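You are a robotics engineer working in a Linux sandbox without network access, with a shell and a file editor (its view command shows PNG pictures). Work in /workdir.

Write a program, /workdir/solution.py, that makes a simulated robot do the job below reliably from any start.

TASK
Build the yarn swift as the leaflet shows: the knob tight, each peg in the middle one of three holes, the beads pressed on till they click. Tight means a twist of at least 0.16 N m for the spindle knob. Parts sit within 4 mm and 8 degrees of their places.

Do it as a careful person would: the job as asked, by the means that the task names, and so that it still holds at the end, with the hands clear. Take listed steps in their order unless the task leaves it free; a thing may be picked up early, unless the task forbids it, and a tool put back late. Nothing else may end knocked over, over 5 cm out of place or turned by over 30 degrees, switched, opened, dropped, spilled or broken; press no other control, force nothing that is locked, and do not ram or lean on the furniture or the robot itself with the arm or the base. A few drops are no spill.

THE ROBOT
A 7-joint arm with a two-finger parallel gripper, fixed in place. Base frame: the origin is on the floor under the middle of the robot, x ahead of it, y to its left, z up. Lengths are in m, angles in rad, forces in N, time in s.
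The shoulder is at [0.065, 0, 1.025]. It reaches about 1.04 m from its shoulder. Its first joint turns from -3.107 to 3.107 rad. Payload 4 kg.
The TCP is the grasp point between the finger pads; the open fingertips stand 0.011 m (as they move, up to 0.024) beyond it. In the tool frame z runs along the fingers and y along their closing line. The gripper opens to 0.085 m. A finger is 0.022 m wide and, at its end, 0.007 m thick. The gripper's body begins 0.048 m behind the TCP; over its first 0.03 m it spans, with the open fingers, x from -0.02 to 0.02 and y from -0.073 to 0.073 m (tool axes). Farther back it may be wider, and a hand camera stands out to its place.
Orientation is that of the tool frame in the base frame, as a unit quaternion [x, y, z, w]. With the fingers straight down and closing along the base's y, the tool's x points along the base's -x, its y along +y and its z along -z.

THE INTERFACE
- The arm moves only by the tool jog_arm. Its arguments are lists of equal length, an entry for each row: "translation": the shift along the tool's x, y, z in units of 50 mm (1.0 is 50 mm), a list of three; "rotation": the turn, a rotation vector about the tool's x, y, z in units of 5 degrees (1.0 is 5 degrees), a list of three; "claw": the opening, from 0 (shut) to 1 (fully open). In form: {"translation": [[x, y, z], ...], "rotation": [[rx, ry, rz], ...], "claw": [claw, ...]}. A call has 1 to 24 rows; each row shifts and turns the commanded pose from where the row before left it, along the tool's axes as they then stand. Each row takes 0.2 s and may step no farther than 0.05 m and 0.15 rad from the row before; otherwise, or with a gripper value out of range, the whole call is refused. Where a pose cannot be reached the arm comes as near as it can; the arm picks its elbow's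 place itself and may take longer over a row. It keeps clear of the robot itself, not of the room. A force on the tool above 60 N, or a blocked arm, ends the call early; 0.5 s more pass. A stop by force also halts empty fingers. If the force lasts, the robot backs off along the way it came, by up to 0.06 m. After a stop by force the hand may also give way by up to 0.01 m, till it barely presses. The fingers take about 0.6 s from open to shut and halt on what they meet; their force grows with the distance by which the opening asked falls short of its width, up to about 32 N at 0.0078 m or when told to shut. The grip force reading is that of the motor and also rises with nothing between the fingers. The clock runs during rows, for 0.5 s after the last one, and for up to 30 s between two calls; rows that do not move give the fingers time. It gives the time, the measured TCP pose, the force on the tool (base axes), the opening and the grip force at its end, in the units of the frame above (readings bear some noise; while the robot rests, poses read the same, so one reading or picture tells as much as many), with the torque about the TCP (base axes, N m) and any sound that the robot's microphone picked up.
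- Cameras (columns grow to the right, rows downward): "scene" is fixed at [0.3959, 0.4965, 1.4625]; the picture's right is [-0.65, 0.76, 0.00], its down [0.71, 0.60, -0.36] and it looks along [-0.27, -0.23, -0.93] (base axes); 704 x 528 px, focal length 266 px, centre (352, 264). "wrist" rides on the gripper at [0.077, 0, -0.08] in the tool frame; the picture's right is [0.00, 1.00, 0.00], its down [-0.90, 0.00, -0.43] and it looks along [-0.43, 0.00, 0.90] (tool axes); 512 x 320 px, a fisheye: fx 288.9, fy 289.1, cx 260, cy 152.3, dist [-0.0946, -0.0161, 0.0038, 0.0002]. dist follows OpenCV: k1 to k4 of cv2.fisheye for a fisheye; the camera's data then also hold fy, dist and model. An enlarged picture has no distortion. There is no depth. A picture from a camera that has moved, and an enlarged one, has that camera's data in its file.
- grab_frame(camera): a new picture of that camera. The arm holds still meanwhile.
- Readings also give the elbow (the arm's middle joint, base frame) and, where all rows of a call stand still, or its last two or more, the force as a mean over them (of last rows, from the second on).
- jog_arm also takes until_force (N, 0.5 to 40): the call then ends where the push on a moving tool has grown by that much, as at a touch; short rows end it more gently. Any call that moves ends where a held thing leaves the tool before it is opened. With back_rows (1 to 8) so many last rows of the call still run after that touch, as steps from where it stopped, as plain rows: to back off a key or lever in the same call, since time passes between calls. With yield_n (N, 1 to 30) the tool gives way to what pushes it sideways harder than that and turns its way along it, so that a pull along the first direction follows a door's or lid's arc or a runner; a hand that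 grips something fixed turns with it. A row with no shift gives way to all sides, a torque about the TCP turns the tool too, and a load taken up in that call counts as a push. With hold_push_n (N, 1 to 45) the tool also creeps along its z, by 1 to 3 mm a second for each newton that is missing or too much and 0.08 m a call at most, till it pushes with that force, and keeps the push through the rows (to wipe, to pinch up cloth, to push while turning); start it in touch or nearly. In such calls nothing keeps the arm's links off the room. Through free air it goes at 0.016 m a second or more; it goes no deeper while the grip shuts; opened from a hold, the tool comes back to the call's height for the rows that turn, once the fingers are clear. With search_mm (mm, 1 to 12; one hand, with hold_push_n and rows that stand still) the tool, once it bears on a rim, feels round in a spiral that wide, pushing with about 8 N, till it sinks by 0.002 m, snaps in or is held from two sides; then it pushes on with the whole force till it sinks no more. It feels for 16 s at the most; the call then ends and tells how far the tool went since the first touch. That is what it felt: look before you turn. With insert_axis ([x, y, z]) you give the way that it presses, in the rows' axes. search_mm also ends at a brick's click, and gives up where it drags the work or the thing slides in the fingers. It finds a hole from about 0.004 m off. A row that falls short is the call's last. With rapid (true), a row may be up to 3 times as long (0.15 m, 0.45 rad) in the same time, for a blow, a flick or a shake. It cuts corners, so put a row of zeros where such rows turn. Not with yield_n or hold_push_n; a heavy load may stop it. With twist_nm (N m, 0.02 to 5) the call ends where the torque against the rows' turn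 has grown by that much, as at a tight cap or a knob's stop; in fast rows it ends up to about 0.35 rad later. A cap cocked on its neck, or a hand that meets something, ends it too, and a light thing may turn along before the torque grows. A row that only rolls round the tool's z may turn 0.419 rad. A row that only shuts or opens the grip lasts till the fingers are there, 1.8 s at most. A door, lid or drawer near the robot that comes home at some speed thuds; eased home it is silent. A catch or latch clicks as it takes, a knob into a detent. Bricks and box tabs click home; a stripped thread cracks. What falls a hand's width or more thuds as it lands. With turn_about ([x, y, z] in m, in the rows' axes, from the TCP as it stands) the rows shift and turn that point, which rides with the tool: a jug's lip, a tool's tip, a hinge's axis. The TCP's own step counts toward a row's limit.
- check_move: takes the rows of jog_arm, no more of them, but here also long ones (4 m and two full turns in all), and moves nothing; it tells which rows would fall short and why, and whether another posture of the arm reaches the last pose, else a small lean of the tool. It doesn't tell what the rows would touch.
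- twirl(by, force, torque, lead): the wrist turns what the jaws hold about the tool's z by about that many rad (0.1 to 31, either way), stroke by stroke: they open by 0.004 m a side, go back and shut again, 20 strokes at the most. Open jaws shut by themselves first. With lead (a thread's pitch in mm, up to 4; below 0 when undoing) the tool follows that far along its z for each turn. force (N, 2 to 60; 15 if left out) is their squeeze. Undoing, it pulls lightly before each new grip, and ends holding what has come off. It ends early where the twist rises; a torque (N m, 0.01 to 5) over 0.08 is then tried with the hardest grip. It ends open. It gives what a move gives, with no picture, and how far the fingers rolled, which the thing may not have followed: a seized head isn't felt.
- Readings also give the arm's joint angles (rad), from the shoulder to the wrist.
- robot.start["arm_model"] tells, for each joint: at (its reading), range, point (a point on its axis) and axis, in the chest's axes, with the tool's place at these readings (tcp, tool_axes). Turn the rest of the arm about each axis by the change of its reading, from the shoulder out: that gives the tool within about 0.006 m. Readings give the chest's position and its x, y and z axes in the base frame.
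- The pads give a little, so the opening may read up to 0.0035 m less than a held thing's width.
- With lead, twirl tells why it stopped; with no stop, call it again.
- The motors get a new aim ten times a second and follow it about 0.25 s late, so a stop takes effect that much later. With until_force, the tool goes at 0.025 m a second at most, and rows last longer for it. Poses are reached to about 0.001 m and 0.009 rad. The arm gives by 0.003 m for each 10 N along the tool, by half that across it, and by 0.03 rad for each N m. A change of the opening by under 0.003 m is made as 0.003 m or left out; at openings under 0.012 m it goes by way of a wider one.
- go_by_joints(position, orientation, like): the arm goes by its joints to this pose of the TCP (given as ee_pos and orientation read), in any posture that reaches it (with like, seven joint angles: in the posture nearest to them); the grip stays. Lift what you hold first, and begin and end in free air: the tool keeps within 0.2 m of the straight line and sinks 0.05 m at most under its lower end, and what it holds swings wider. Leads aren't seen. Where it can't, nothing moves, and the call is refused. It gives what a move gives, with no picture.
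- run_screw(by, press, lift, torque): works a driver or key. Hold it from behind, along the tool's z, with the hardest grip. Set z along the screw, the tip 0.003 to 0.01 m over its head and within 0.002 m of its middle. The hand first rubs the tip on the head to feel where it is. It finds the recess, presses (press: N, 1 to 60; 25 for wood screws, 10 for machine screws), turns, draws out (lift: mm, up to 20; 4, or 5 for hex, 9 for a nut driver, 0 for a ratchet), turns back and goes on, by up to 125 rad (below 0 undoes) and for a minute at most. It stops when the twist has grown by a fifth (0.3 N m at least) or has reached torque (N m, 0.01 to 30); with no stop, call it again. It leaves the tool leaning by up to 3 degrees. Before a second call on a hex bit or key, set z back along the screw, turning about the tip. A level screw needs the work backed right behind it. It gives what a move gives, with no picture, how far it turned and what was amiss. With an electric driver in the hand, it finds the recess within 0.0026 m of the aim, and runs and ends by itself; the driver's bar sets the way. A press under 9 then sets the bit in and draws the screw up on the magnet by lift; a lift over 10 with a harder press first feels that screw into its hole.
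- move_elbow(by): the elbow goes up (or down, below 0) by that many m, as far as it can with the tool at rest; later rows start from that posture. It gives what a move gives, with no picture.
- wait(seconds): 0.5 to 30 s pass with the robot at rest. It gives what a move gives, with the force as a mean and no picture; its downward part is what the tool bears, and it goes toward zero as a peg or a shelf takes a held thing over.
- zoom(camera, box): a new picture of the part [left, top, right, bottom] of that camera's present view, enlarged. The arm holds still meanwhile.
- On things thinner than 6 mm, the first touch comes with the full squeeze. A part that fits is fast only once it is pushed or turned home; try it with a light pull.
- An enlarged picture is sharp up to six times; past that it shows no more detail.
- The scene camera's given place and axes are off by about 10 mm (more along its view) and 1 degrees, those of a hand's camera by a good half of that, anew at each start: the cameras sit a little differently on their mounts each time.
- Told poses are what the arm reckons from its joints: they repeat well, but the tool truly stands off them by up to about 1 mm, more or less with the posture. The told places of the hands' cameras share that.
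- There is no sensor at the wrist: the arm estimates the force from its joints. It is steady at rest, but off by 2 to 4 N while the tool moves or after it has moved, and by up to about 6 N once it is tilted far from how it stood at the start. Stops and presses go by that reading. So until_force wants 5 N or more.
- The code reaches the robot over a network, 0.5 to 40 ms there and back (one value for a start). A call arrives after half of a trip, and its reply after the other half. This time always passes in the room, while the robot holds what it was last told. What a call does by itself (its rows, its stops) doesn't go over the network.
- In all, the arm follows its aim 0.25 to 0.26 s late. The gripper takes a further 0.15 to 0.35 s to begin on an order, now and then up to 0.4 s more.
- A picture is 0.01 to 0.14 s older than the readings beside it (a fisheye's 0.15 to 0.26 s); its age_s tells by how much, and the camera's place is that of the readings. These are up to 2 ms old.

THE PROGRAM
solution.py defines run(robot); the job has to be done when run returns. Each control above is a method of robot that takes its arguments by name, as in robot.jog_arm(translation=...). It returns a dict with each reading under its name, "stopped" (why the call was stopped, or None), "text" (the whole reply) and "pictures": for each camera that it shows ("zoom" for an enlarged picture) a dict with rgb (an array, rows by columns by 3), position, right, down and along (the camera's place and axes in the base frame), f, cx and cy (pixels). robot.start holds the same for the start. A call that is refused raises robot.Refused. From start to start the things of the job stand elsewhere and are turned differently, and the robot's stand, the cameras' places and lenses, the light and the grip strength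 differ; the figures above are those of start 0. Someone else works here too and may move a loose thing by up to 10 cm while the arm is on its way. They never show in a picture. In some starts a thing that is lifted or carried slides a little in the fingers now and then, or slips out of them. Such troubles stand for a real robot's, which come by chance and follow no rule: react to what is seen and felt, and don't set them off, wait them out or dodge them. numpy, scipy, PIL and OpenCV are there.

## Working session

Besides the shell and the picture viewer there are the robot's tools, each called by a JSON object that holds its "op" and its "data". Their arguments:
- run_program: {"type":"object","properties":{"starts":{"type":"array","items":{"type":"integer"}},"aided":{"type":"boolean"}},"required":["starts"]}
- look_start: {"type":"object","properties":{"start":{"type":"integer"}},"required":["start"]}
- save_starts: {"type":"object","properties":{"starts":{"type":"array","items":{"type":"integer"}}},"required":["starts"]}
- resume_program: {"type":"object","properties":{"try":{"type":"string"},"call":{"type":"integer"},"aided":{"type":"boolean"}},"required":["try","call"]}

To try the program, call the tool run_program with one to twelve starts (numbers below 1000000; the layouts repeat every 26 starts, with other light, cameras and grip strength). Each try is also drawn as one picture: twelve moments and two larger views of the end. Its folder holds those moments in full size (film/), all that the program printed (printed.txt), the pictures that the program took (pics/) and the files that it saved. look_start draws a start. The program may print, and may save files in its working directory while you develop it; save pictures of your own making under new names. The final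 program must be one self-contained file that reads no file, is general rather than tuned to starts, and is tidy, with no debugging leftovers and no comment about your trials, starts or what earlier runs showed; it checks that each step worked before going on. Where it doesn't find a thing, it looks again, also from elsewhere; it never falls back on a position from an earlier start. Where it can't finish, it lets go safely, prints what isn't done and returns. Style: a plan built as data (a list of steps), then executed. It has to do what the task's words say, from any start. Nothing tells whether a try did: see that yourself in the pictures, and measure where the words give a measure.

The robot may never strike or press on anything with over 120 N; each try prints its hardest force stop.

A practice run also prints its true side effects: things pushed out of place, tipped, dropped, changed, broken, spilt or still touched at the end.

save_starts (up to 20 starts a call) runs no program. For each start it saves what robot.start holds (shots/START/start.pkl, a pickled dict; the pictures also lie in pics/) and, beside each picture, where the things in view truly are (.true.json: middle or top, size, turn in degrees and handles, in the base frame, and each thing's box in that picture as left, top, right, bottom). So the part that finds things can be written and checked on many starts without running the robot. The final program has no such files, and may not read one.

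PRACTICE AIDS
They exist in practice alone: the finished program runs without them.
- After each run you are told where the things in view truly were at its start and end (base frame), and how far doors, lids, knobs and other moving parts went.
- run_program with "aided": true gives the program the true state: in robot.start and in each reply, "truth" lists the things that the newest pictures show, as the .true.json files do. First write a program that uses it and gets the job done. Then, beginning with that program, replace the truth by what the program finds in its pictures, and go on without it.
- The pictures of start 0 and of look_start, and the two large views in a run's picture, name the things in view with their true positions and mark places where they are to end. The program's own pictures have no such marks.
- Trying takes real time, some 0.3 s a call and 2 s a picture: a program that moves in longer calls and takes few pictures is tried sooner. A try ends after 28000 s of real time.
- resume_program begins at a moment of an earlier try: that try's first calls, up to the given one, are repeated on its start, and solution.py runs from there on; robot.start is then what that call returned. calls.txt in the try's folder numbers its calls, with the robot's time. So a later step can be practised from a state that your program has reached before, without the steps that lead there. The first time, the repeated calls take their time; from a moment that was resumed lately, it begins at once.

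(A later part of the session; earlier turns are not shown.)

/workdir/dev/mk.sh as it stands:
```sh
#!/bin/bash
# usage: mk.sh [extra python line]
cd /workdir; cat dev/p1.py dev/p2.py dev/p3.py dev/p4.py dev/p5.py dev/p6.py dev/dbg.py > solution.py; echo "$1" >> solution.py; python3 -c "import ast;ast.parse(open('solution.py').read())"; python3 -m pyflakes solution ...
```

```bash
cd /workdir; sed -n 381,740p dev/p6.py
```

```text
            if match.quality > 0.5:
                break
        if match.quality > 0.35:
            self.move_swift(match.pose @ pose.inverse())
        return match.quality > 0.35

    def watch_arms(self):
        """Waits till the arms, if any are on, stand still. Gives the angle by which they had turned."""
        first = self.cross.yaw
        for _ in range(10 * (self.landmark()[0] is not BASE)):
            last = self.cross.yaw
            if not self.measure_swift(self.eye.wide()):
                self.find_swift()
                return np.pi
            if abs(wrap(self.cross.yaw - last)) < 0.3 * DEG:
                break
        return abs(wrap(self.cross.yaw - first))

    def find_swift(self):
        """Looks from high up for where the swift stands and how its arms lie."""
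        for by in np.array([0, 40, -40]) * DEG:
            self.travel(within_reach(self.eye.tool_for(self.cross.p, bearing(self.cross.p) + by, 20 * DEG, 0.45)))
            view = self.eye.look(self.cross.p, 0.25)
            if self.measure_swift(view) or self.measure_swift(view, 0.11):
                return
        raise Lost("the swift is nowhere to be seen")

    def turn_cross(self, angle):
        """Takes the cross by an end and turns it."""
        hand, goal = self.hand, self.cross.yaw + angle
        arms = [arm for kind in ARMS for arm in self.scene.of(kind)]
        hand.set_opening(CROSS.width * MM + FINGER_PLAY)
        for _ in range(3):
            self.travel(plan_turn(self.cross, wrap(goal - self.cross.yaw), self.scene.solids(*arms)) + 0.06 * UP)
            if self.watch_arms() < 2 * DEG:
                break
        angle = wrap(goal - self.cross.yaw)
        self.pinch(CROSS, plan_turn(self.cross, angle, self.scene.solids(*arms)), 0.06 * UP)
        turns = np.linspace(0, angle, 2 + int(abs(angle) / (1.5 * DEG)))[1:]
        hand.follow([about(self.cross.p, by) @ hand.aim for by in turns], still=3)
        self.move_swift(about(self.cross.p, angle))
        self.release(CROSS, TABLE)
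        self.watch_arms()

    # Fitting

    def fitted(self, kind, end):
        return next(thing for step, thing in self.done.items() if step.kind is kind and step.end == end)

    def base_in_place(self):
        return any(base.fitted or norm(base.pose.p - self.planned.p) < 0.015 for base in self.scene.of(BASE))

    def carrier(self, step):
        """The thing that takes this step's part, and where the part first meets it, in that thing's frame."""
        if not self.base_in_place():
            raise Trouble("the base has been moved")
        if step.end is None:
            return self.scene.of(BASE)[0], BASE.size[2] * MM * UP
        if step.kind is not PEG:
            return self.fitted(PEG, step.end), PEG.size[2] * MM * UP
        arm = self.scene.of(ARMS[step.end % 2])[0]
        holes = [np.array([way * PEG_RADIUS, 0, arm.kind.size[2] * MM]) for way in (-1, 1)]
        return arm, max(holes, key=lambda hole: arm.pose.R @ hole @ heading(self.cross.yaw + step.end * np.pi / 2))

    def place(self, step):
        """The part's pose when it is home."""
        carrier, mouth = self.carrier(step)
        return upright(carrier.pose.out(mouth) - step.depth * MM * UP, self.cross.yaw + (step.kind is DARK_ARM) * np.pi / 2)

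    def seat(self, step, hold):
        """The cost of getting the part home in this hold, and its pose there, turned to suit."""
        if not workable(hold):
            return np.inf, None
        place, carrier = self.place(step), self.carrier(step)[0]
        beside = [thing for thing in self.scene.things if thing is carrier or thing.fitted and
                  (thing.kind in ARMS or norm(flat(thing.pose.p - place.p)) < 0.02)]
        return plan_seat(step.kind, hold, place, step.depth * MM + 0.004, self.scene.solids(*beside),
                         square=step.end is not None, shun=self.jammed)

    def fetch(self, step):
        if not self.base_in_place():
            self.make_room(step)
        if self.scene.held and (self.scene.held.kind is not step.kind or self.seat(step, self.hold)[1] is None):
            self.put_aside()
        if self.scene.held:
            return
        astray = wrap(self.planned.yaw - self.cross.yaw, np.pi / 2)
        if self.crossed() and abs(astray) > 15 * DEG and not self.tried:
            self.tried.append(self.hand.pose.R)
            self.turn_cross(astray)
        thing, costs = self.find(step.kind), {}

        def use(hold):
            if hold.p.tobytes() not in costs:
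                costs[hold.p.tobytes()] = min(self.seat(step, hold)[0], 100)
            return costs[hold.p.tobytes()]

        if step.kind is KNOB and not plan_pick(thing, KNOB.leans, self.obstacles(thing)):
            self.take(thing, ANY_LEAN)
            self.put_aside()
        self.take(thing, step.kind.leans, use)
        if self.seat(step, self.hold)[1] is None:
            self.put_aside()
            self.take(thing, step.kind.leans, use)

    def measure_hold(self, view):
        """Finds how the part sits in the fingers, where it may have slid or tipped."""
        kind, part = self.scene.held.kind, self.part
        give = (5, 2, 3, 1, 1 if kind in (BEAD, KNOB) else 5, 8 if kind is KNOB else 2 * (kind.period > 0))
        best = view.match(kind, part, 0.006, give=give, axes=part.R)
        pinch = Pose(self.hand.pose.out([0, 0, fingertip(self.hand.width) - 0.006]), part.R)
        for tip, drop in ((0, 0), (0, 6), (12, 0), (-12, 0), (25, 0), (-25, 0)):
            if best.quality > 0.6:
                break
            start = pinch @ Pose(-drop * MM * UP, turn([0, tip * DEG, 0])) @ pinch.inverse() @ part
            match = view.match(kind, start, 0.014, give=give, axes=part.R)
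            best = match if match.quality > best.quality + 0.08 else best
        if best.quality < 0.35:
            self.put_aside()
            raise Trouble(f"the {kind.name} doesn't sit well in the fingers")
        rise = best.pose.p[2] - part.p[2]
        self.hold = self.hand.pose.inverse() @ (best.pose + -rise * (abs(rise) < HEIGHT_BLUR) * UP)

    def measure_carrier(self, view, carrier):
        """Finds exactly where a fitted thing is, and with it the rest."""
        kind = PEG_TOP if carrier.kind is PEG else carrier.kind
        turns = kind.period > 0
        match = max((view.match(kind, carrier.pose, reach, self.hiding(carrier), give=(5, 5, 0, 0, 0, 4 * turns))
                     for reach in (0.004, 0.012)), key=lambda match: match.quality)
        if match.quality < 0.4 + 15 * norm(match.pose.p - carrier.pose.p):
            self.inspect()
            raise Trouble("the swift isn't where it was")
        if carrier.kind is BASE:
            self.move_swift(Pose(match.pose.p - self.cross.p))
        elif turns:
            self.move_swift(match.pose @ carrier.pose.inverse())
        carrier.pose = match.pose

    def stand_by(self, step):
        """Holds the part beside its place, where the camera sees both. Gives the part's pose when it is home."""
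        kind, seat = step.kind, self.seat(step, self.hold)[1]
        if seat is None:
            raise Trouble(f"the {kind.name}'s place is out of reach")
        mouth = seat.p + step.depth * MM * UP + 0.008 * heading(np.arange(8) * np.pi / 4)
        aside = 0.03 + kind.size[1] / 2 * MM
        stands = []
        for rank, way in enumerate([-seat.R[:, 0], seat.R[:, 1], -seat.R[:, 1], seat.R[:, 0]]):
            part = seat + ((step.depth + 20) * MM * UP + aside * way)
            tool = part @ self.hold.inverse()
            shown = self.eye.foresee(tool).shows(mouth, others=Thing(kind, part).solids()).mean()
            clearance = room(self.scene.solids(), [tool], self.balls())[0]
            stands.append((0.1 * rank - 2 * shown + 200 * overreach(tool) + 200 * max(0, 0.012 - clearance), tool))
        self.travel(min(stands, key=lambda stand: stand[0])[1])
        return seat

    def aim(self, step):
        """Sees the held part and its place in one picture, and sets the part just over it. Gives its seat."""
        kind = step.kind
        for _ in range(3):
            yaw = self.stand_by(step).yaw - self.cross.yaw
            if step.end is None and kind is not DARK_ARM or self.watch_arms() < 3 * DEG:
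                break
        carrier, mouth = self.carrier(step)
        ends = [self.part.p, self.part.out(kind.size[2] * MM * UP)]
        view = self.eye.look([carrier.pose.out(mouth), *ends], 0.07 if step.end is None else 0.04)
        self.measure_hold(view)
        if kind is DARK_ARM:
            self.measure_carrier(view, self.scene.of(PALE_ARM)[0])
        self.measure_carrier(view, carrier)
        seat = upright(self.place(step).p, self.cross.yaw + yaw)
        over = (seat + (step.depth + 4) * MM * UP) @ self.hold.inverse()
        self.hand.line(over + 0.008 * UP, 0.012)
        self.hand.settle(over, self.hold.p)
        return seat

    def back_out(self, step, seat, why):
        """Lifts the held part off its place again and gives up this attempt."""
        self.hand.shift(max(0.0, seat.p[2] + (step.depth + 12) * MM - self.part.p[2]) * UP, 0.002)
        raise Trouble(f"the {step.kind.name} {why}")

    def insert(self, step, seat, beyond=0.001, home=0.004):
        """Lowers the part till it is within home of its seat.

        One that bears on the spindle is felt round for its way, unless it is a ring that may yet go on at another yaw.
        """
        hand, gap = self.hand, self.lower(seat, beyond)
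        for push, width in SEARCHES if step.end is None and (step.kind.period or len(self.jammed) > 2) else []:
            if gap > home:
                hand.follow([], still=4, hold_push_n=push, search_mm=width, insert_axis=(-UP @ hand.pose.R).tolist())
                hand.aim = hand.pose
                gap = self.lower(seat, beyond)
        if gap > home:
            self.jammed.append(seat.yaw)
            self.back_out(step, seat, "doesn't go on")

    def set_on_cross(self, step, seat):
        """Brings the part to its seat without a drop or a load, either of which can shake pegs out of the cross."""
        self.insert(step, seat, beyond=-0.5 * MM)
        for _ in range(3):
            short = seat.p[2] + 0.5 * MM - self.part.p[2]
            if abs(short) > 0.6 * MM:
                self.hand.shift(short * UP, 0.001, still=2)
        self.measure_swift(self.eye.wide())
        if norm(flat(self.place(step).p - self.part.p)) > 0.005:
            self.back_out(step, seat, "has gone past its place")

    def press_on(self, step):
        """Presses a bead home with the shut fingertips; a hard press aims inward, or the base would tip."""
        hand, bead = self.hand, self.fitted(BEAD, step.end)
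        self.open_wide()
        for _ in range(3):
            planned = upright(bead.pose.p, self.cross.yaw)
            tool = plan_press(planned, self.scene.solids(bead))
            self.travel(tool + 0.03 * UP)
            if self.watch_arms() < 3 * DEG:
                break
        self.measure_carrier(self.eye.look([bead.pose.p, bead.top], 0.03), bead)
        tool = tool + (bead.pose.p - planned.p)
        hand.set_opening(0)
        hand.line(tool + 0.008 * UP, 0.008)
        hand.settle(tool + 0.003 * UP)
        over, unloaded, inward = hand.aim, hand.force[2], heading(self.cross.yaw + (step.end + 2) * np.pi / 2)
        hand.heard = ""
        while not hand.heard and hand.force[2] < unloaded + HARDEST_PRESS and hand.pose.p[2] > tool.p[2] - 0.014:
            if not hand.shift(0.002 * (0.4 * (hand.force[2] > unloaded + 13) * inward - UP), still=2):
                break
        clicked = bool(hand.heard) and hand.pose.p[2] > tool.p[2] - 0.014
        hand.line(over, 0.001)
        hand.line(tool + 0.03 * UP, 0.008)
        if not clicked:
            raise Trouble("the bead doesn't click")
        return bead

    def twirl(self, by, torque):
        """Turns the knob; gives the angle and whether the twist has reached torque."""
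        hand = self.hand
        hand.holding = 0.0
        hand.note(self.robot.twirl(by=by, force=15, torque=torque, lead=float(np.sign(by))))
        hand.aim = hand.pose
        return abs(hand.reply.get("fingers rolled", 0.0)), "rose to the torque" in (hand.reply["stopped"] or "")

    def screw_on(self, step, seat):
        self.insert(step, seat, home=0.0095)
        rolled = 0.0
        for _ in range(8):
            angle, tight = self.twirl(20, KNOB_TWIST)
            rolled += angle
            if tight and rolled > KNOB_TURNS * 2 * np.pi:
                return
            if tight:
                rolled -= self.twirl(-rolled - np.pi, 2 * KNOB_TWIST)[0]
        raise Lost("the knob doesn't get tight")

    def fit(self, step):
        self.fetch(step)
        seat = self.aim(step)
        step.finish(self, step, seat)
        seat = upright(self.place(step).p, seat.yaw)
        thing = self.let_go(seat, seat.p[2] + step.depth * MM)
        thing.fitted = self.scene.of(BASE)[0].fitted = True
        self.watch_arms()
        if not self.sees(thing):
            self.scene.forget(thing)
            raise Trouble(f"the {step.kind.name} isn't in its place")
        return thing

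    def sees(self, thing):
        """Whether a fitted part sits in its place, as seen from here or else from other sides."""
        kind = thing.kind
        for by in (None, 0, 50, -50):
            if by is not None:
                yaw = bearing(thing.top) + by * DEG
                self.travel(within_reach(self.eye.tool_for(thing.top, yaw, 35 * DEG, 0.24, (0, -0.05))))
                self.watch_arms()
            if len(self.eye.foresee(self.hand.pose).outline(kind, thing.pose, self.hiding(thing))[0]) < kind.telling:
                continue
            view = self.eye.look([thing.pose.p, thing.top], min(0.1, kind.size[0] / 2 * MM + 0.02))
            match = view.match(kind, thing.pose, 0.005, self.hiding(thing), give=(3, 3, 5, 1, 1, 8 * (kind.period > 0)),
                               yaws=np.array([0, 12, -12] if kind is KNOB else [0]) * DEG)
            blur = HEIGHT_BLUR + 0.03 * norm(view.camera.p - thing.top)
            if match.quality > 0.5 and abs(match.pose.p[2] - thing.pose.p[2]) < blur:
                return True
        return False

    def inspect(self, step=None):
        """Looks the swift over; the steps whose parts have come off its arms are to be done again."""
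        self.find_swift()
        ends = {thing: earlier.end for earlier, thing in self.done.items() if earlier.end is not None}
        capped = [end for thing, end in ends.items() if thing.kind is BEAD]
        gone = [thing for thing, end in ends.items() if not (thing.kind is PEG and end in capped or self.sees(thing))]
        for thing in gone:
            self.scene.forget(thing)
        self.done = {earlier: thing for earlier, thing in self.done.items() if thing not in gone}
        if gone:
            raise Trouble("come off: " + ", ".join(thing.kind.name for thing in gone))

    def withdraw(self, step=None):
        """Puts down what the fingers hold and takes the hand up and away from the work."""
        if self.scene.held and self.hand.holding:
            self.put_aside()
        self.scene.held = None
        away = at_height(SHOULDER + 0.42 * heading(self.table_bearing), TABLE + 0.32)
        self.travel(Pose(away, attitude(self.table_bearing, 10 * DEG)))

    def give_up(self):
        try:
            self.withdraw()
        except (Trouble, self.robot.Refused):
            self.hand.set_opening(self.hand.width + FINGER_PLAY)


def solids_of(things):
    return [solid for thing in things for solid in thing.solids()]


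def fitting(title, kind, depth, finish, end=None):
    return Step(title, Builder.fit, kind, depth, end, finish)


PLAN = [
    Step("find the table", Builder.find_table),
    Step("calibrate the hand camera", Builder.calibrate),
    Step("find the parts", Builder.find_parts),
    Step("make room round the base", Builder.make_room),
    fitting("ball bearing on the spindle", BEARING, 66, Builder.insert),
    fitting("thrust washer on the bearing", WASHER, 55, Builder.insert),
    fitting("pale arm, notch up", PALE_ARM, 46, Builder.insert),
    fitting("dark arm across it, notch down", DARK_ARM, 46, Builder.insert),
    fitting("brass collar on the arms", COLLAR, 24, Builder.insert),
    fitting("knob, screwed tight", KNOB, 11.5, Builder.screw_on),
    *[fitting(f"peg {end + 1} in its middle hole", PEG, 17.2, Builder.set_on_cross, end) for end in range(4)],
    Step("check the pegs", Builder.inspect),
    *[fitting(f"disc {end + 1} over its peg", DISC, 83.8, Builder.set_on_cross, end) for end in range(4)],
    *[step for end in range(4) for step in (
        fitting(f"bead {end + 1} on its peg", BEAD, 8, Builder.set_on_cross, end),
        Step(f"bead {end + 1} pressed till it clicks", Builder.press_on, end=end))],
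    Step("check the discs and beads", Builder.inspect),
    Step("hand clear", Builder.withdraw),
]


def run(robot):
    builder, failures = Builder(robot), Counter()
    while to_do := [step for step in PLAN if step not in builder.done]:
        step = to_do[0]
        try:
            builder.attempt(step)
        except (Trouble, robot.Refused) as trouble:
            print(f"{step.title}: {trouble}")
            failures[step] += 1
            if isinstance(trouble, Lost) or failures[step] >= ATTEMPTS:
                print("Not done: " + "; ".join(later.title for later in PLAN[:-1] if later not in builder.done))
                return builder.give_up()
    print("The yarn swift is built.")
```

```bash
cd /workdir; dev/mk.sh "_LOG['verbose']=True"; mkdir -p dev/bak/c8; cp dev/p?.py dev/dbg.py dev/bak/c8/; ls runs/049_start29 | head -40; grep -n "^==" runs/049_start29/log.txt | head -14; nproc
```

```text
calls.txt
film
film.png
log.txt
pics
printed.txt
solution.py
state_0000.pkl
state_0128.pkl
state_0188.pkl
state_0235.pkl
state_0257.pkl
state_0303.pkl
state_0346.pkl
state_0405.pkl
state_0433.pkl
state_0446.pkl
state_0455.pkl
state_0460.pkl
state_0464.pkl
state_0469.pkl
state_0474.pkl
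things_find_parts.pkl
things_make_room.pkl
v001.jpg
v001.pkl
v002.jpg
v002.pkl
v003.jpg
v003.pkl
v004.jpg
v004.pkl
v005.jpg
v005.pkl
v006.jpg
v006.pkl
v007.jpg
v007.pkl
v008.jpg
v008.pkl
2:== find the table  t=0
3:== calibrate the hand camera  t=0
210:== find the parts  t=128
335:== make room round the base  t=188
356:== ball bearing on the spindle  t=188
386:== ball bearing on the spindle  t=235
404:== thrust washer on the bearing  t=257
438:== pale arm, notch up  t=303
481:== dark arm across it, notch down  t=346
532:== brass collar on the arms  t=405
550:== brass collar on the arms  t=433
559:== brass collar on the arms  t=446
566:== brass collar on the arms  t=455
572:== brass collar on the arms  t=460
2
```

{"op": "run_program", "data": {"starts": [26,29,38,52,55,64]}}

```text
start 26: the program ran to its end; ended at 1357 s after 924 calls; force stops 0; side effects: none; picture: runs/050_start26/film.png
truly, at the start (base frame, m): swift base middle [0.361, 0.499, 0.794], turned 44.0 degrees; ball bearing middle [0.427, 0.255, 0.745], turned 151.0 degrees; thrust washer middle [0.475, 0.172, 0.744], turned 26.0 degrees; brass collar middle [0.431, 0.381, 0.746], turned -102.0 degrees; pale arm middle [0.242, 0.42, 0.751], turned -42.0 degrees; dark arm middle [0.168, 0.381, 0.751], turned -42.0 degrees; yarn peg middle [0.571, 0.198, 0.795], turned 159.0 degrees; yarn rest disc middle [0.28, 0.619, 0.745], turned 57.0 degrees; yarn peg middle [0.589, 0.245, 0.795], turned 159.0 degrees; yarn rest disc middle [0.183, 0.705, 0.745], turned -26.0 degrees; yarn peg middle [0.618, 0.18, 0.795], turned 159.0 degrees; yarn rest disc middle [0.233, 0.546, 0.745], turned 42.0 degrees; yarn peg middle [0.636, 0.227, 0.795], turned 159.0 degrees; yarn rest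 disc middle [0.074, 0.616, 0.745], turned -55.0 degrees; spindle knob middle [0.485, 0.331, 0.749], turned -41.0 degrees; peg bead middle [0.154, 0.608, 0.75], turned 49.0 degrees
truly, at the end (base frame, m): swift base middle [0.447, 0.499, 0.794], turned 46.0 degrees; brass collar middle [0.447, 0.5, 0.83], turned -93.0 degrees; pale arm middle [0.447, 0.5, 0.813], turned -155.0 degrees; dark arm middle [0.447, 0.5, 0.813], turned -65.0 degrees; yarn peg middle [0.574, 0.558, 0.857], turned 168.0 degrees; yarn rest disc middle [0.32, 0.441, 0.829], turned 21.0 degrees; yarn peg middle [0.32, 0.441, 0.857], turned 168.0 degrees; yarn rest disc middle [0.506, 0.373, 0.829], turned -80.0 degrees; yarn peg middle [0.389, 0.627, 0.857], turned 169.0 degrees; yarn rest disc middle [0.574, 0.558, 0.829], turned 9.0 degrees; yarn peg middle [0.506, 0.373, 0.857], turned 167.0 degrees; yarn rest disc middle [0.389, 0.626, 0.829], turned -110.0 degrees; spindle knob middle [0.447, 0.499, 0.846], turned 2.0 degrees; peg bead middle [0.574, 0.558, 0.909], turned -1.0 degrees; peg bead middle [0.506, 0.373, 0.909], turned 146.0 degrees; peg bead middle [0.389, 0.627, 0.909], turned -162.0 degrees
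The yarn swift is built.

start 29: the program ran to its end; ended at 1498 s after 1033 calls; force stops 0; side effects: none; picture: runs/050_start29/film.png
truly, at the start (base frame, m): swift base middle [0.565, 0.261, 0.794], turned -53.0 degrees; ball bearing middle [0.811, 0.08, 0.745], turned -50.0 degrees; thrust washer middle [0.759, 0.139, 0.744], turned 20.0 degrees; brass collar middle [0.805, -0.022, 0.746], turned 142.0 degrees; pale arm middle [0.484, 0.159, 0.751], turned -46.0 degrees; dark arm middle [0.453, 0.101, 0.751], turned -45.0 degrees; yarn peg middle [0.665, -0.049, 0.795], turned 100.0 degrees; yarn rest disc middle [0.358, 0.423, 0.745], turned 128.0 degrees; yarn peg middle [0.714, -0.04, 0.795], turned 100.0 degrees; yarn rest disc middle [0.444, 0.33, 0.745], turned 177.0 degrees; yarn peg middle [0.674, -0.098, 0.795], turned 100.0 degrees; yarn rest disc middle [0.178, 0.4, 0.745], turned 134.0 degrees; yarn peg middle [0.723, -0.09, 0.795], turned 100.0 degrees; yarn rest disc middle [0.275, 0.372, 0.745], turned 111.0 degrees; spindle knob middle [0.627, 0.109, 0.749], turned 80.0 degrees; peg bead middle [0.503, 0.37, 0.75], turned -96.0 degrees
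truly, at the end (base frame, m): swift base middle [0.565, 0.261, 0.794], turned -53.0 degrees; brass collar middle [0.565, 0.262, 0.83], turned -148.0 degrees; pale arm middle [0.565, 0.262, 0.813], turned -4.0 degrees; dark arm middle [0.565, 0.261, 0.813], turned 86.0 degrees; yarn peg middle [0.704, 0.252, 0.857], turned 99.0 degrees; yarn rest disc middle [0.705, 0.252, 0.829], turned 58.0 degrees; yarn peg middle [0.426, 0.271, 0.857], turned 71.0 degrees; yarn rest disc middle [0.556, 0.122, 0.829], turned -141.0 degrees; yarn peg middle [0.574, 0.401, 0.857], turned 71.0 degrees; yarn rest disc middle [0.426, 0.271, 0.829], turned 18.0 degrees; yarn peg middle [0.556, 0.122, 0.857], turned 112.0 degrees; yarn rest disc middle [0.573, 0.401, 0.829], turned 81.0 degrees; spindle knob middle [0.565, 0.261, 0.846], turned 117.0 degrees; peg bead middle [0.556, 0.122, 0.909], turned -99.0 degrees; peg bead middle [0.426, 0.271, 0.909], turned -13.0 degrees; peg bead middle [0.574, 0.401, 0.909], turned -70.0 degrees
calibrate the hand camera: too few views of the disc
ball bearing on the spindle: the ball bearing doesn't go on
The yarn swift is built.

start 38: the program ran to its end; ended at 1473 s after 976 calls; force stops 0; side effects: none; picture: runs/050_start38/film.png
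truly, at the start (base frame, m): swift base middle [0.387, 0.585, 0.794], turned -53.0 degrees; ball bearing middle [0.412, 0.363, 0.745], turned -116.0 degrees; thrust washer middle [0.685, 0.307, 0.744], turned 171.0 degrees; brass collar middle [0.371, 0.422, 0.746], turned 63.0 degrees; pale arm middle [0.246, 0.406, 0.751], turned -45.0 degrees; dark arm middle [0.274, 0.284, 0.751], turned -43.0 degrees; yarn peg middle [0.581, 0.036, 0.795], turned 171.0 degrees; yarn rest disc middle [0.033, 0.648, 0.745], turned -132.0 degrees; yarn peg middle [0.589, 0.085, 0.795], turned 171.0 degrees; yarn rest disc middle [0.202, 0.739, 0.745], turned 113.0 degrees; yarn peg middle [0.63, 0.028, 0.795], turned 171.0 degrees; yarn rest disc middle [0.11, 0.628, 0.745], turned -52.0 degrees; yarn peg middle [0.639, 0.077, 0.795], turned 171.0 degrees; yarn rest disc middle [0.024, 0.545, 0.745], turned -115.0 degrees; spindle knob middle [0.564, 0.299, 0.749], turned -42.0 degrees; peg bead middle [0.304, 0.437, 0.75], turned 37.0 degrees
truly, at the end (base frame, m): swift base middle [0.387, 0.585, 0.794], turned -54.0 degrees; thrust washer middle [0.387, 0.585, 0.797], turned -153.0 degrees; brass collar middle [0.387, 0.585, 0.83], turned 84.0 degrees; pale arm middle [0.387, 0.586, 0.813], turned 170.0 degrees; dark arm middle [0.387, 0.586, 0.813], turned -100.0 degrees; yarn peg middle [0.525, 0.563, 0.857], turned -124.0 degrees; yarn rest disc middle [0.249, 0.609, 0.829], turned -144.0 degrees; yarn peg middle [0.41, 0.723, 0.857], turned -109.0 degrees; yarn rest disc middle [0.363, 0.449, 0.829], turned 120.0 degrees; yarn peg middle [0.249, 0.609, 0.857], turned -125.0 degrees; yarn rest disc middle [0.41, 0.723, 0.829], turned -46.0 degrees; yarn peg middle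 [0.363, 0.448, 0.857], turned -108.0 degrees; yarn rest disc middle [0.525, 0.563, 0.829], turned -124.0 degrees; spindle knob middle [0.387, 0.585, 0.846], turned -22.0 degrees; peg bead middle [0.363, 0.448, 0.909], turned 87.0 degrees; peg bead middle [0.249, 0.609, 0.909], turned 87.0 degrees
The yarn swift is built.

start 52: the program ran to its end; ended at 1429 s after 982 calls; force stops 0; side effects: none; picture: runs/050_start52/film.png
truly, at the start (base frame, m): swift base middle [0.361, 0.499, 0.794], turned 44.0 degrees; ball bearing middle [0.427, 0.255, 0.745], turned 151.0 degrees; thrust washer middle [0.475, 0.172, 0.744], turned 26.0 degrees; brass collar middle [0.431, 0.381, 0.746], turned -102.0 degrees; pale arm middle [0.242, 0.42, 0.751], turned -42.0 degrees; dark arm middle [0.168, 0.381, 0.751], turned -42.0 degrees; yarn peg middle [0.571, 0.198, 0.795], turned 159.0 degrees; yarn rest disc middle [0.28, 0.619, 0.745], turned 57.0 degrees; yarn peg middle [0.589, 0.245, 0.795], turned 159.0 degrees; yarn rest disc middle [0.183, 0.705, 0.745], turned -26.0 degrees; yarn peg middle [0.618, 0.18, 0.795], turned 159.0 degrees; yarn rest disc middle [0.233, 0.546, 0.745], turned 42.0 degrees; yarn peg middle [0.636, 0.227, 0.795], turned 159.0 degrees; yarn rest disc middle [0.074, 0.616, 0.745], turned -55.0 degrees; spindle knob middle [0.485, 0.331, 0.749], turned -41.0 degrees; peg bead middle [0.154, 0.608, 0.75], turned 49.0 degrees
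truly, at the end (base frame, m): swift base middle [0.362, 0.499, 0.794], turned 44.0 degrees; brass collar middle [0.362, 0.5, 0.83], turned -80.0 degrees; pale arm middle [0.362, 0.499, 0.813], turned -172.0 degrees; dark arm middle [0.362, 0.5, 0.813], turned -82.0 degrees; yarn peg middle [0.5, 0.518, 0.857], turned 146.0 degrees; yarn rest disc middle [0.382, 0.361, 0.829], turned 21.0 degrees; yarn peg middle [0.223, 0.481, 0.857], turned -117.0 degrees; yarn rest disc middle [0.342, 0.638, 0.829], turned -4.0 degrees; yarn peg middle [0.342, 0.638, 0.857], turned -118.0 degrees; yarn rest disc middle [0.224, 0.481, 0.829], turned 81.0 degrees; yarn peg middle [0.382, 0.361, 0.857], turned 152.0 degrees; yarn rest disc middle [0.5, 0.518, 0.829], turned -124.0 degrees; spindle knob middle [0.362, 0.499, 0.846], turned -33.0 degrees; peg bead middle [0.5, 0.518, 0.909], turned -17.0 degrees; peg bead middle [0.382, 0.361, 0.909], turned 129.0 degrees; peg bead middle [0.342, 0.638, 0.909], turned -89.0 degrees
ball bearing on the spindle: the ball bearing doesn't go on
The yarn swift is built.

start 55: the program ran to its end; ended at 1355 s after 916 calls; force stops 0; side effects: none; picture: runs/050_start55/film.png
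truly, at the start (base frame, m): swift base middle [0.565, 0.261, 0.794], turned -53.0 degrees; ball bearing middle [0.811, 0.08, 0.745], turned -50.0 degrees; thrust washer middle [0.759, 0.139, 0.744], turned 20.0 degrees; brass collar middle [0.805, -0.022, 0.746], turned 142.0 degrees; pale arm middle [0.484, 0.159, 0.751], turned -46.0 degrees; dark arm middle [0.453, 0.101, 0.751], turned -45.0 degrees; yarn peg middle [0.665, -0.049, 0.795], turned 100.0 degrees; yarn rest disc middle [0.358, 0.423, 0.745], turned 128.0 degrees; yarn peg middle [0.714, -0.04, 0.795], turned 100.0 degrees; yarn rest disc middle [0.444, 0.33, 0.745], turned 177.0 degrees; yarn peg middle [0.674, -0.098, 0.795], turned 100.0 degrees; yarn rest disc middle [0.178, 0.4, 0.745], turned 134.0 degrees; yarn peg middle [0.723, -0.09, 0.795], turned 100.0 degrees; yarn rest disc middle [0.275, 0.372, 0.745], turned 111.0 degrees; spindle knob middle [0.627, 0.109, 0.749], turned 80.0 degrees; peg bead middle [0.503, 0.37, 0.75], turned -96.0 degrees
truly, at the end (base frame, m): swift base middle [0.565, 0.261, 0.794], turned -53.0 degrees; brass collar middle [0.565, 0.262, 0.83], turned -133.0 degrees; pale arm middle [0.565, 0.262, 0.813], turned -3.0 degrees; dark arm middle [0.565, 0.262, 0.813], turned 87.0 degrees; yarn peg middle [0.704, 0.253, 0.857], turned 111.0 degrees; yarn rest disc middle [0.705, 0.253, 0.829], turned 79.0 degrees; yarn peg middle [0.425, 0.27, 0.857], turned 113.0 degrees; yarn rest disc middle [0.557, 0.123, 0.829], turned -127.0 degrees; yarn peg middle [0.574, 0.401, 0.857], turned 112.0 degrees; yarn rest disc middle [0.425, 0.27, 0.829], turned 25.0 degrees; yarn peg middle [0.557, 0.122, 0.857], turned 112.0 degrees; yarn rest disc middle [0.573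, 0.401, 0.829], turned 22.0 degrees; spindle knob middle [0.565, 0.261, 0.846], turned 118.0 degrees; peg bead middle [0.557, 0.122, 0.909], turned -99.0 degrees; peg bead middle [0.574, 0.401, 0.909], turned -8.0 degrees; peg bead middle [0.704, 0.253, 0.909], turned -42.0 degrees
bead 1 on its peg: the peg bead isn't where it was
The yarn swift is built.

start 64: the program ran to its end; ended at 1672 s after 1095 calls; force stops 0; side effects: none; picture: runs/050_start64/film.png
truly, at the start (base frame, m): swift base middle [0.387, 0.585, 0.794], turned -53.0 degrees; ball bearing middle [0.412, 0.363, 0.745], turned -116.0 degrees; thrust washer middle [0.685, 0.307, 0.744], turned 171.0 degrees; brass collar middle [0.371, 0.422, 0.746], turned 63.0 degrees; pale arm middle [0.246, 0.406, 0.751], turned -45.0 degrees; dark arm middle [0.274, 0.284, 0.751], turned -43.0 degrees; yarn peg middle [0.581, 0.036, 0.795], turned 171.0 degrees; yarn rest disc middle [0.033, 0.648, 0.745], turned -132.0 degrees; yarn peg middle [0.589, 0.085, 0.795], turned 171.0 degrees; yarn rest disc middle [0.202, 0.739, 0.745], turned 113.0 degrees; yarn peg middle [0.63, 0.028, 0.795], turned 171.0 degrees; yarn rest disc middle [0.11, 0.628, 0.745], turned -52.0 degrees; yarn peg middle [0.639, 0.077, 0.795], turned 171.0 degrees; yarn rest disc middle [0.024, 0.545, 0.745], turned -115.0 degrees; spindle knob middle [0.564, 0.299, 0.749], turned -42.0 degrees; peg bead middle [0.304, 0.437, 0.75], turned 37.0 degrees
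truly, at the end (base frame, m): swift base middle [0.387, 0.585, 0.794], turned -54.0 degrees; brass collar middle [0.387, 0.586, 0.83], turned 70.0 degrees; pale arm middle [0.388, 0.585, 0.813], turned 161.0 degrees; dark arm middle [0.387, 0.586, 0.813], turned -109.0 degrees; yarn peg middle [0.52, 0.54, 0.857], turned -135.0 degrees; yarn rest disc middle [0.255, 0.629, 0.829], turned -151.0 degrees; yarn peg middle [0.433, 0.717, 0.857], turned -123.0 degrees; yarn rest disc middle [0.342, 0.454, 0.829], turned 110.0 degrees; yarn peg middle [0.255, 0.63, 0.857], turned -134.0 degrees; yarn rest disc middle [0.434, 0.717, 0.829], turned -56.0 degrees; yarn peg middle [0.342, 0.454, 0.857], turned -118.0 degrees; yarn rest disc middle [0.519, 0.54, 0.829], turned -132.0 degrees; spindle knob middle [0.387, 0.585, 0.846], turned -25.0 degrees; peg bead middle [0.255, 0.63, 0.909], turned 79.0 degrees; peg bead middle [0.433, 0.717, 0.909], turned 78.0 degrees; peg bead middle [0.52, 0.54, 0.909], turned 88.0 degrees
make room round the base: the peg bead isn't where it was
bead 1 on its peg: the part slipped out of the fingers
bead 4 on its peg: the fingers couldn't get at the peg bead
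bead 4 on its peg: the hand doesn't get to its place
bead 4 on its peg: the peg bead has been moved
bead 4 on its peg: the fingers couldn't get at the peg bead
bead 4 on its peg: the peg bead has been moved
The yarn swift is built.
```

```bash
cd /workdir; grep -n "THING base\|^== make\|^== ball" runs/050_start26/log.txt; sed -n '/^== make room/,/^== ball/p' runs/050_start26/log.txt | cut -c1-190 | head -70; echo; sed -n '/^== brass collar/,/^== knob/p' runs/050_start29/log.txt | cut -c1-190 | head -70
```

```text
316:   THING base [447.23 499.68 740.  ] 166.0
323:== make room round the base  t=195
353:   THING base [447.23 499.68 740.  ] 166.0
360:== ball bearing on the spindle  t=229
== make room round the base  t=195
   t202.6 [453.4 321.6 208.5] F [0.  0.  0.3] w85.3 el [ 225   52 1407] q [ 0.3  0.4 -0.7  1.9  0.8  0.8 -1.3]  
   t203.6 [453.6 321.3 208.6] F [-0.1  0.1  0.1] w85.3 el [ 225   52 1407] q [ 0.3  0.4 -0.7  1.9  0.8  0.8 -1.3]  
   t205.6 [453.6 321.3 208.6] F [-0.1  0.1  0.3] w43.6 el [ 225   52 1407] q [ 0.3  0.4 -0.7  1.9  0.8  0.8 -1.3]  
   t207.4 [481.8 330.5  86.9] F [-0.7  0.5  0. ] w43.6 el [ 295  115 1354] q [ 0.5  0.7 -0.5  1.9  1.2  0.5 -1.6]  
   t208.4 [482.2 330.5  87.5] F [-0.5  0.5  0. ] w43.6 el [ 295  115 1354] q [ 0.5  0.7 -0.5  1.9  1.2  0.5 -1.6]  
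   v54 spindle knob q0.87 n140 at [485.44 330.8    0.15] d [-0.12 -0.27  0.15] rot [ 0.    0.   -0.32]
   t210.3 [480.4 329.3  68.9] F [ 0.  -0.1 -0.8] w43.6 el [ 298  126 1347] q [ 0.5  0.7 -0.4  1.9  1.3  0.5 -1.7]  
   t213.0 [482.  329.8  26.5] F [-0.9  0.4 -0.7] w43.6 el [ 316  153 1321] q [ 0.6  0.8 -0.3  1.9  1.5  0.5 -1.9]  
   t214.3 [482.7 329.4  26.8] F [-0.9  0.3 -0.3] w33.5 el [ 316  153 1321] q [ 0.6  0.8 -0.3  1.9  1.5  0.5 -1.9]  
   t216.0 [482.4 329.9  60.1] F [-0.8  0.6 -1.1] w33.5 el [ 304  132 1340] q [ 0.5  0.7 -0.4  1.9  1.3  0.5 -1.8]  
   t218.2 [482.9 329.7 162.5] F [-0.5 -0.2 -0.5] w33.5 el [ 258   81 1386] q [ 0.4  0.5 -0.5  1.8  0.9  0.7 -1.3]  
   t221.1 [615.2 358.3 162. ] F [-0.8  0.4  0.5] w33.5 el [ 356   44 1320] q [ 0.2  0.8 -0.7  1.4  0.8  0.7 -0.6]  
   t222.6 [615.4 358.2  59.4] F [-1.   0.2  0.7] w33.5 el [ 388   73 1278] q [ 0.2  0.9 -0.6  1.5  1.   0.5 -0.8]  
   t226.1 [615.4 358.7  26.8] F [-0.2 -1.4  2.7] w33.5 el [ 393   88 1264] q [ 0.3  1.  -0.5  1.5  1.1  0.4 -0.8]  
   t227.2 [615.1 358.5  24.6] F [ 0.  -0.5  0.2] w43.6 el [ 394   90 1264] q [ 0.3  1.  -0.5  1.5  1.1  0.4 -0.8]  
   t229.1 [615.6 358.   75.3] F [ 0.   0.8 -1. ] w43.6 el [ 382   70 1287] q [ 0.2  0.9 -0.6  1.5  1.   0.5 -0.7]  
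   THING pale arm [241.87 420.14 740.  ] 138.0
   THING dark arm [168.44 381.67 740.  ] 138.1
   THING yarn rest disc [232.42 545.93 740.  ] 90.0
   THING peg bead [-73.01 599.96 740.  ] 135.0
   THING yarn rest disc [ 73.63 615.77 740.  ] 90.0
   THING peg bead [153.64 607.89 740.  ] 45.0
   THING yarn rest disc [279.95 619.52 740.  ] 45.0
   THING peg bead [113.74 679.79 740.  ] 0.0
   THING yarn rest disc [182.54 705.31 740.  ] 19.4
   THING thrust washer [475.41 172.2  740.  ] 180.0
   THING ball bearing [427.82 254.89 740.  ] 90.0
   THING spindle knob [617.97 360.29 740.  ] 33.8
   THING brass collar [431.05 381.67 740.  ] 180.0
   THING base [447.23 499.68 740.  ] 166.0
   THING peg bead [204.56 775.78 740.  ] 135.0
   THING peg rack [603.56 212.08 740.  ] 159.0
   THING yarn peg [635.96 226.55 744.7 ] 0.0
   THING yarn peg [618.04 179.81 744.7 ] 0.0
   THING yarn peg [589.18 244.46 744.7 ] 0.0
   THING yarn peg [571.31 197.68 744.7 ] 0.0
== ball bearing on the spindle  t=229

== brass collar on the arms  t=528
   t529.5 [563.1 227.6 218.7] F [-0.8 -0.2 -0.8] w41.2 el [ 317   -6 1357] q [ 0.   0.7 -0.6  1.3  0.2  1.1  1. ]  
   t534.6 [705.6 119.3 218.3] F [-0.6 -0.2  0.9] w41.2 el [ 342  -29 1336] q [-0.1  0.7 -0.6  1.2  0.6  1.  -0.5]  
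   t537.5 [783.5  20.1 218.5] F [-0.5  0.6 -0.1] w41.2 el [ 411   17 1255] q [ 0.1  1.  -0.4  0.7  0.8  1.4 -1.3]  
   t538.6 [790.8   7.8 217.8] F [-0.6  0.4  0.8] w41.2 el [ 424   28 1232] q [ 0.1  1.1 -0.4  0.5  0.8  1.5 -1.3]  
   t540.0 [790.8   7.5 218. ] F [-0.4  0.8  0.5] w84.9 el [ 424   28 1232] q [ 0.1  1.1 -0.4  0.5  0.8  1.5 -1.3]  
   t541.0 [790.8   7.5 218.1] F [-0.4  0.7  0.5] w84.9 el [ 424   28 1232] q [ 0.1  1.1 -0.4  0.5  0.8  1.5 -1.3]  
   t542.5 [790.8   7.5 218.1] F [-0.2  0.8  0.6] w46.8 el [ 424   28 1232] q [ 0.1  1.1 -0.4  0.5  0.8  1.5 -1.3]  
   t543.9 [802.3 -18.7  86.3] F [-0.3  0.1 -0.2] w46.8 el [ 448   -1 1186] q [ 0.   1.2 -0.4  0.7  0.9  1.2 -1.5]  
   t545.0 [802.4 -18.8  86.8] F [-0.1  0.3  0. ] w46.8 el [ 447   -1 1188] q [ 0.   1.2 -0.4  0.7  0.9  1.2 -1.5]  
   v111 brass collar q0.91 n80 at [804.61 -22.1   -0.01] d [-0.07  0.23 -0.01] rot [0. 0. 0.]
   t546.8 [802.9 -19.1  68.2] F [-1.3 -0.5 -0.1] w46.8 el [ 450    0 1179] q [ 0.   1.2 -0.4  0.7  0.9  1.2 -1.5]  
   t549.6 [803.  -18.9  26.8] F [-0.2  0.2  0.9] w46.8 el [ 459    2 1159] q [ 0.   1.2 -0.4  0.7  0.9  1.1 -1.5]  
   t551.4 [803.2 -18.4  27. ] F [-0.2  0.3  0.7] w35.7 el [ 458    2 1161] q [ 0.   1.2 -0.4  0.8  0.9  1.1 -1.5]  
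   t553.1 [803.3 -18.7  60.9] F [0.6 1.2 0.2] w35.7 el [ 452   -3 1175] q [ 0.   1.2 -0.4  0.7  0.9  1.2 -1.5]  
   t554.5 [803.4 -18.3 161.6] F [ 0.1  0.4 -1. ] w35.7 el [ 437    3 1212] q [ 0.   1.1 -0.4  0.6  0.8  1.4 -1.4]  
   t557.0 [709.  114.6 161.8] F [ 0.4  0.3 -0.6] w35.7 el [ 360   33 1318] q [ 0.1  0.8 -0.4  1.3  0.8  1.  -1.4]  
   t559.4 [513.5 251.2 162.6] F [-1.1 -1.2 -0.7] w35.7 el [ 254   32 1396] q [ 0.2  0.5 -0.6  1.9  0.9  0.6 -1.2]  
   t560.2 [513.6 251.  154.9] F [-0.5  0.2 -0.1] w35.7 el [ 259   34 1394] q [ 0.2  0.5 -0.5  1.9  1.   0.5 -1.2]  
   t561.3 [513.6 250.9 154.9] F [-0.4  0.1 -0.4] w35.7 el [ 259   34 1394] q [ 0.2  0.5 -0.5  1.9  1.   0.5 -1.2]  
   v112 brass collar q0.99 n74 at [517.73 251.83 127.4 ] d [ 0.26  0.01 -0.51] rot [0.08 0.26 0.  ]
   v112 base q0.94 n85 at [564.62 261.11  -0.  ] d [ 0.4 -0.9  0. ] rot [0. 0. 0.]
   v112 base q0.94 n85 at [564.62 261.11  -0.  ] d [ 0.4 -0.9  0. ] rot [0. 0. 0.]
   t563.1 [560.8 259.8 146.7] F [ 0.1 -0.1 -0.2] w35.7 el [ 294   37 1373] q [ 0.2  0.6 -0.5  1.8  0.9  0.6 -1.1]  
   t564.5 [560.1 260.9 139. ] F [ 0.4 -0.1 -0.9] w35.7 el [ 297   39 1368] q [ 0.2  0.6 -0.5  1.8  1.   0.6 -1.1]  
   t565.6 [560.5 260.1 138.9] F [ 0.5  0.  -0.1] w35.7 el [ 298   38 1369] q [ 0.2  0.6 -0.5  1.8  1.   0.6 -1.1]  
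   t568.5 [561.1 260.  111. ] F [-0.3 -0.7  0.2] w35.7 el [ 308   55 1360] q [ 0.2  0.7 -0.5  1.8  1.   0.5 -1.2]  
   t569.7 [560.8 260.1 110.6] F [-0.4 -0.1 -0.2] w46.8 el [ 308   55 1360] q [ 0.2  0.7 -0.5  1.8  1.   0.5 -1.2]  
   t571.6 [561.5 260.  160.8] F [-0.8  0.   0. ] w46.8 el [ 288   32 1376] q [ 0.2  0.6 -0.6  1.8  0.9  0.6 -1.1]  
   t572.6 [561.4 260.1 160.3] F [-0.9 -0.1  0. ] w46.8 el [ 289   31 1377] q [ 0.2  0.6 -0.6  1.8  0.9  0.6 -1.1]  
   v113 cross q0.92 n251 at [565.58 261.69  62.  ] d [0.97 0.58 0.  ] rot [ 0.    0.   -0.01]
   t573.8 [561.5 260.2 160.4] F [-0.8 -0.1 -0.1] w46.8 el [ 289   31 1377] q [ 0.2  0.6 -0.6  1.8  0.9  0.6 -1.1]  
   v114 brass collar q0.93 n74 at [565.27 260.88  83.92] d [-0.31 -0.81 -0.08] rot [-0.93  0.09 -0.  ]
== knob, screwed tight  t=574
```

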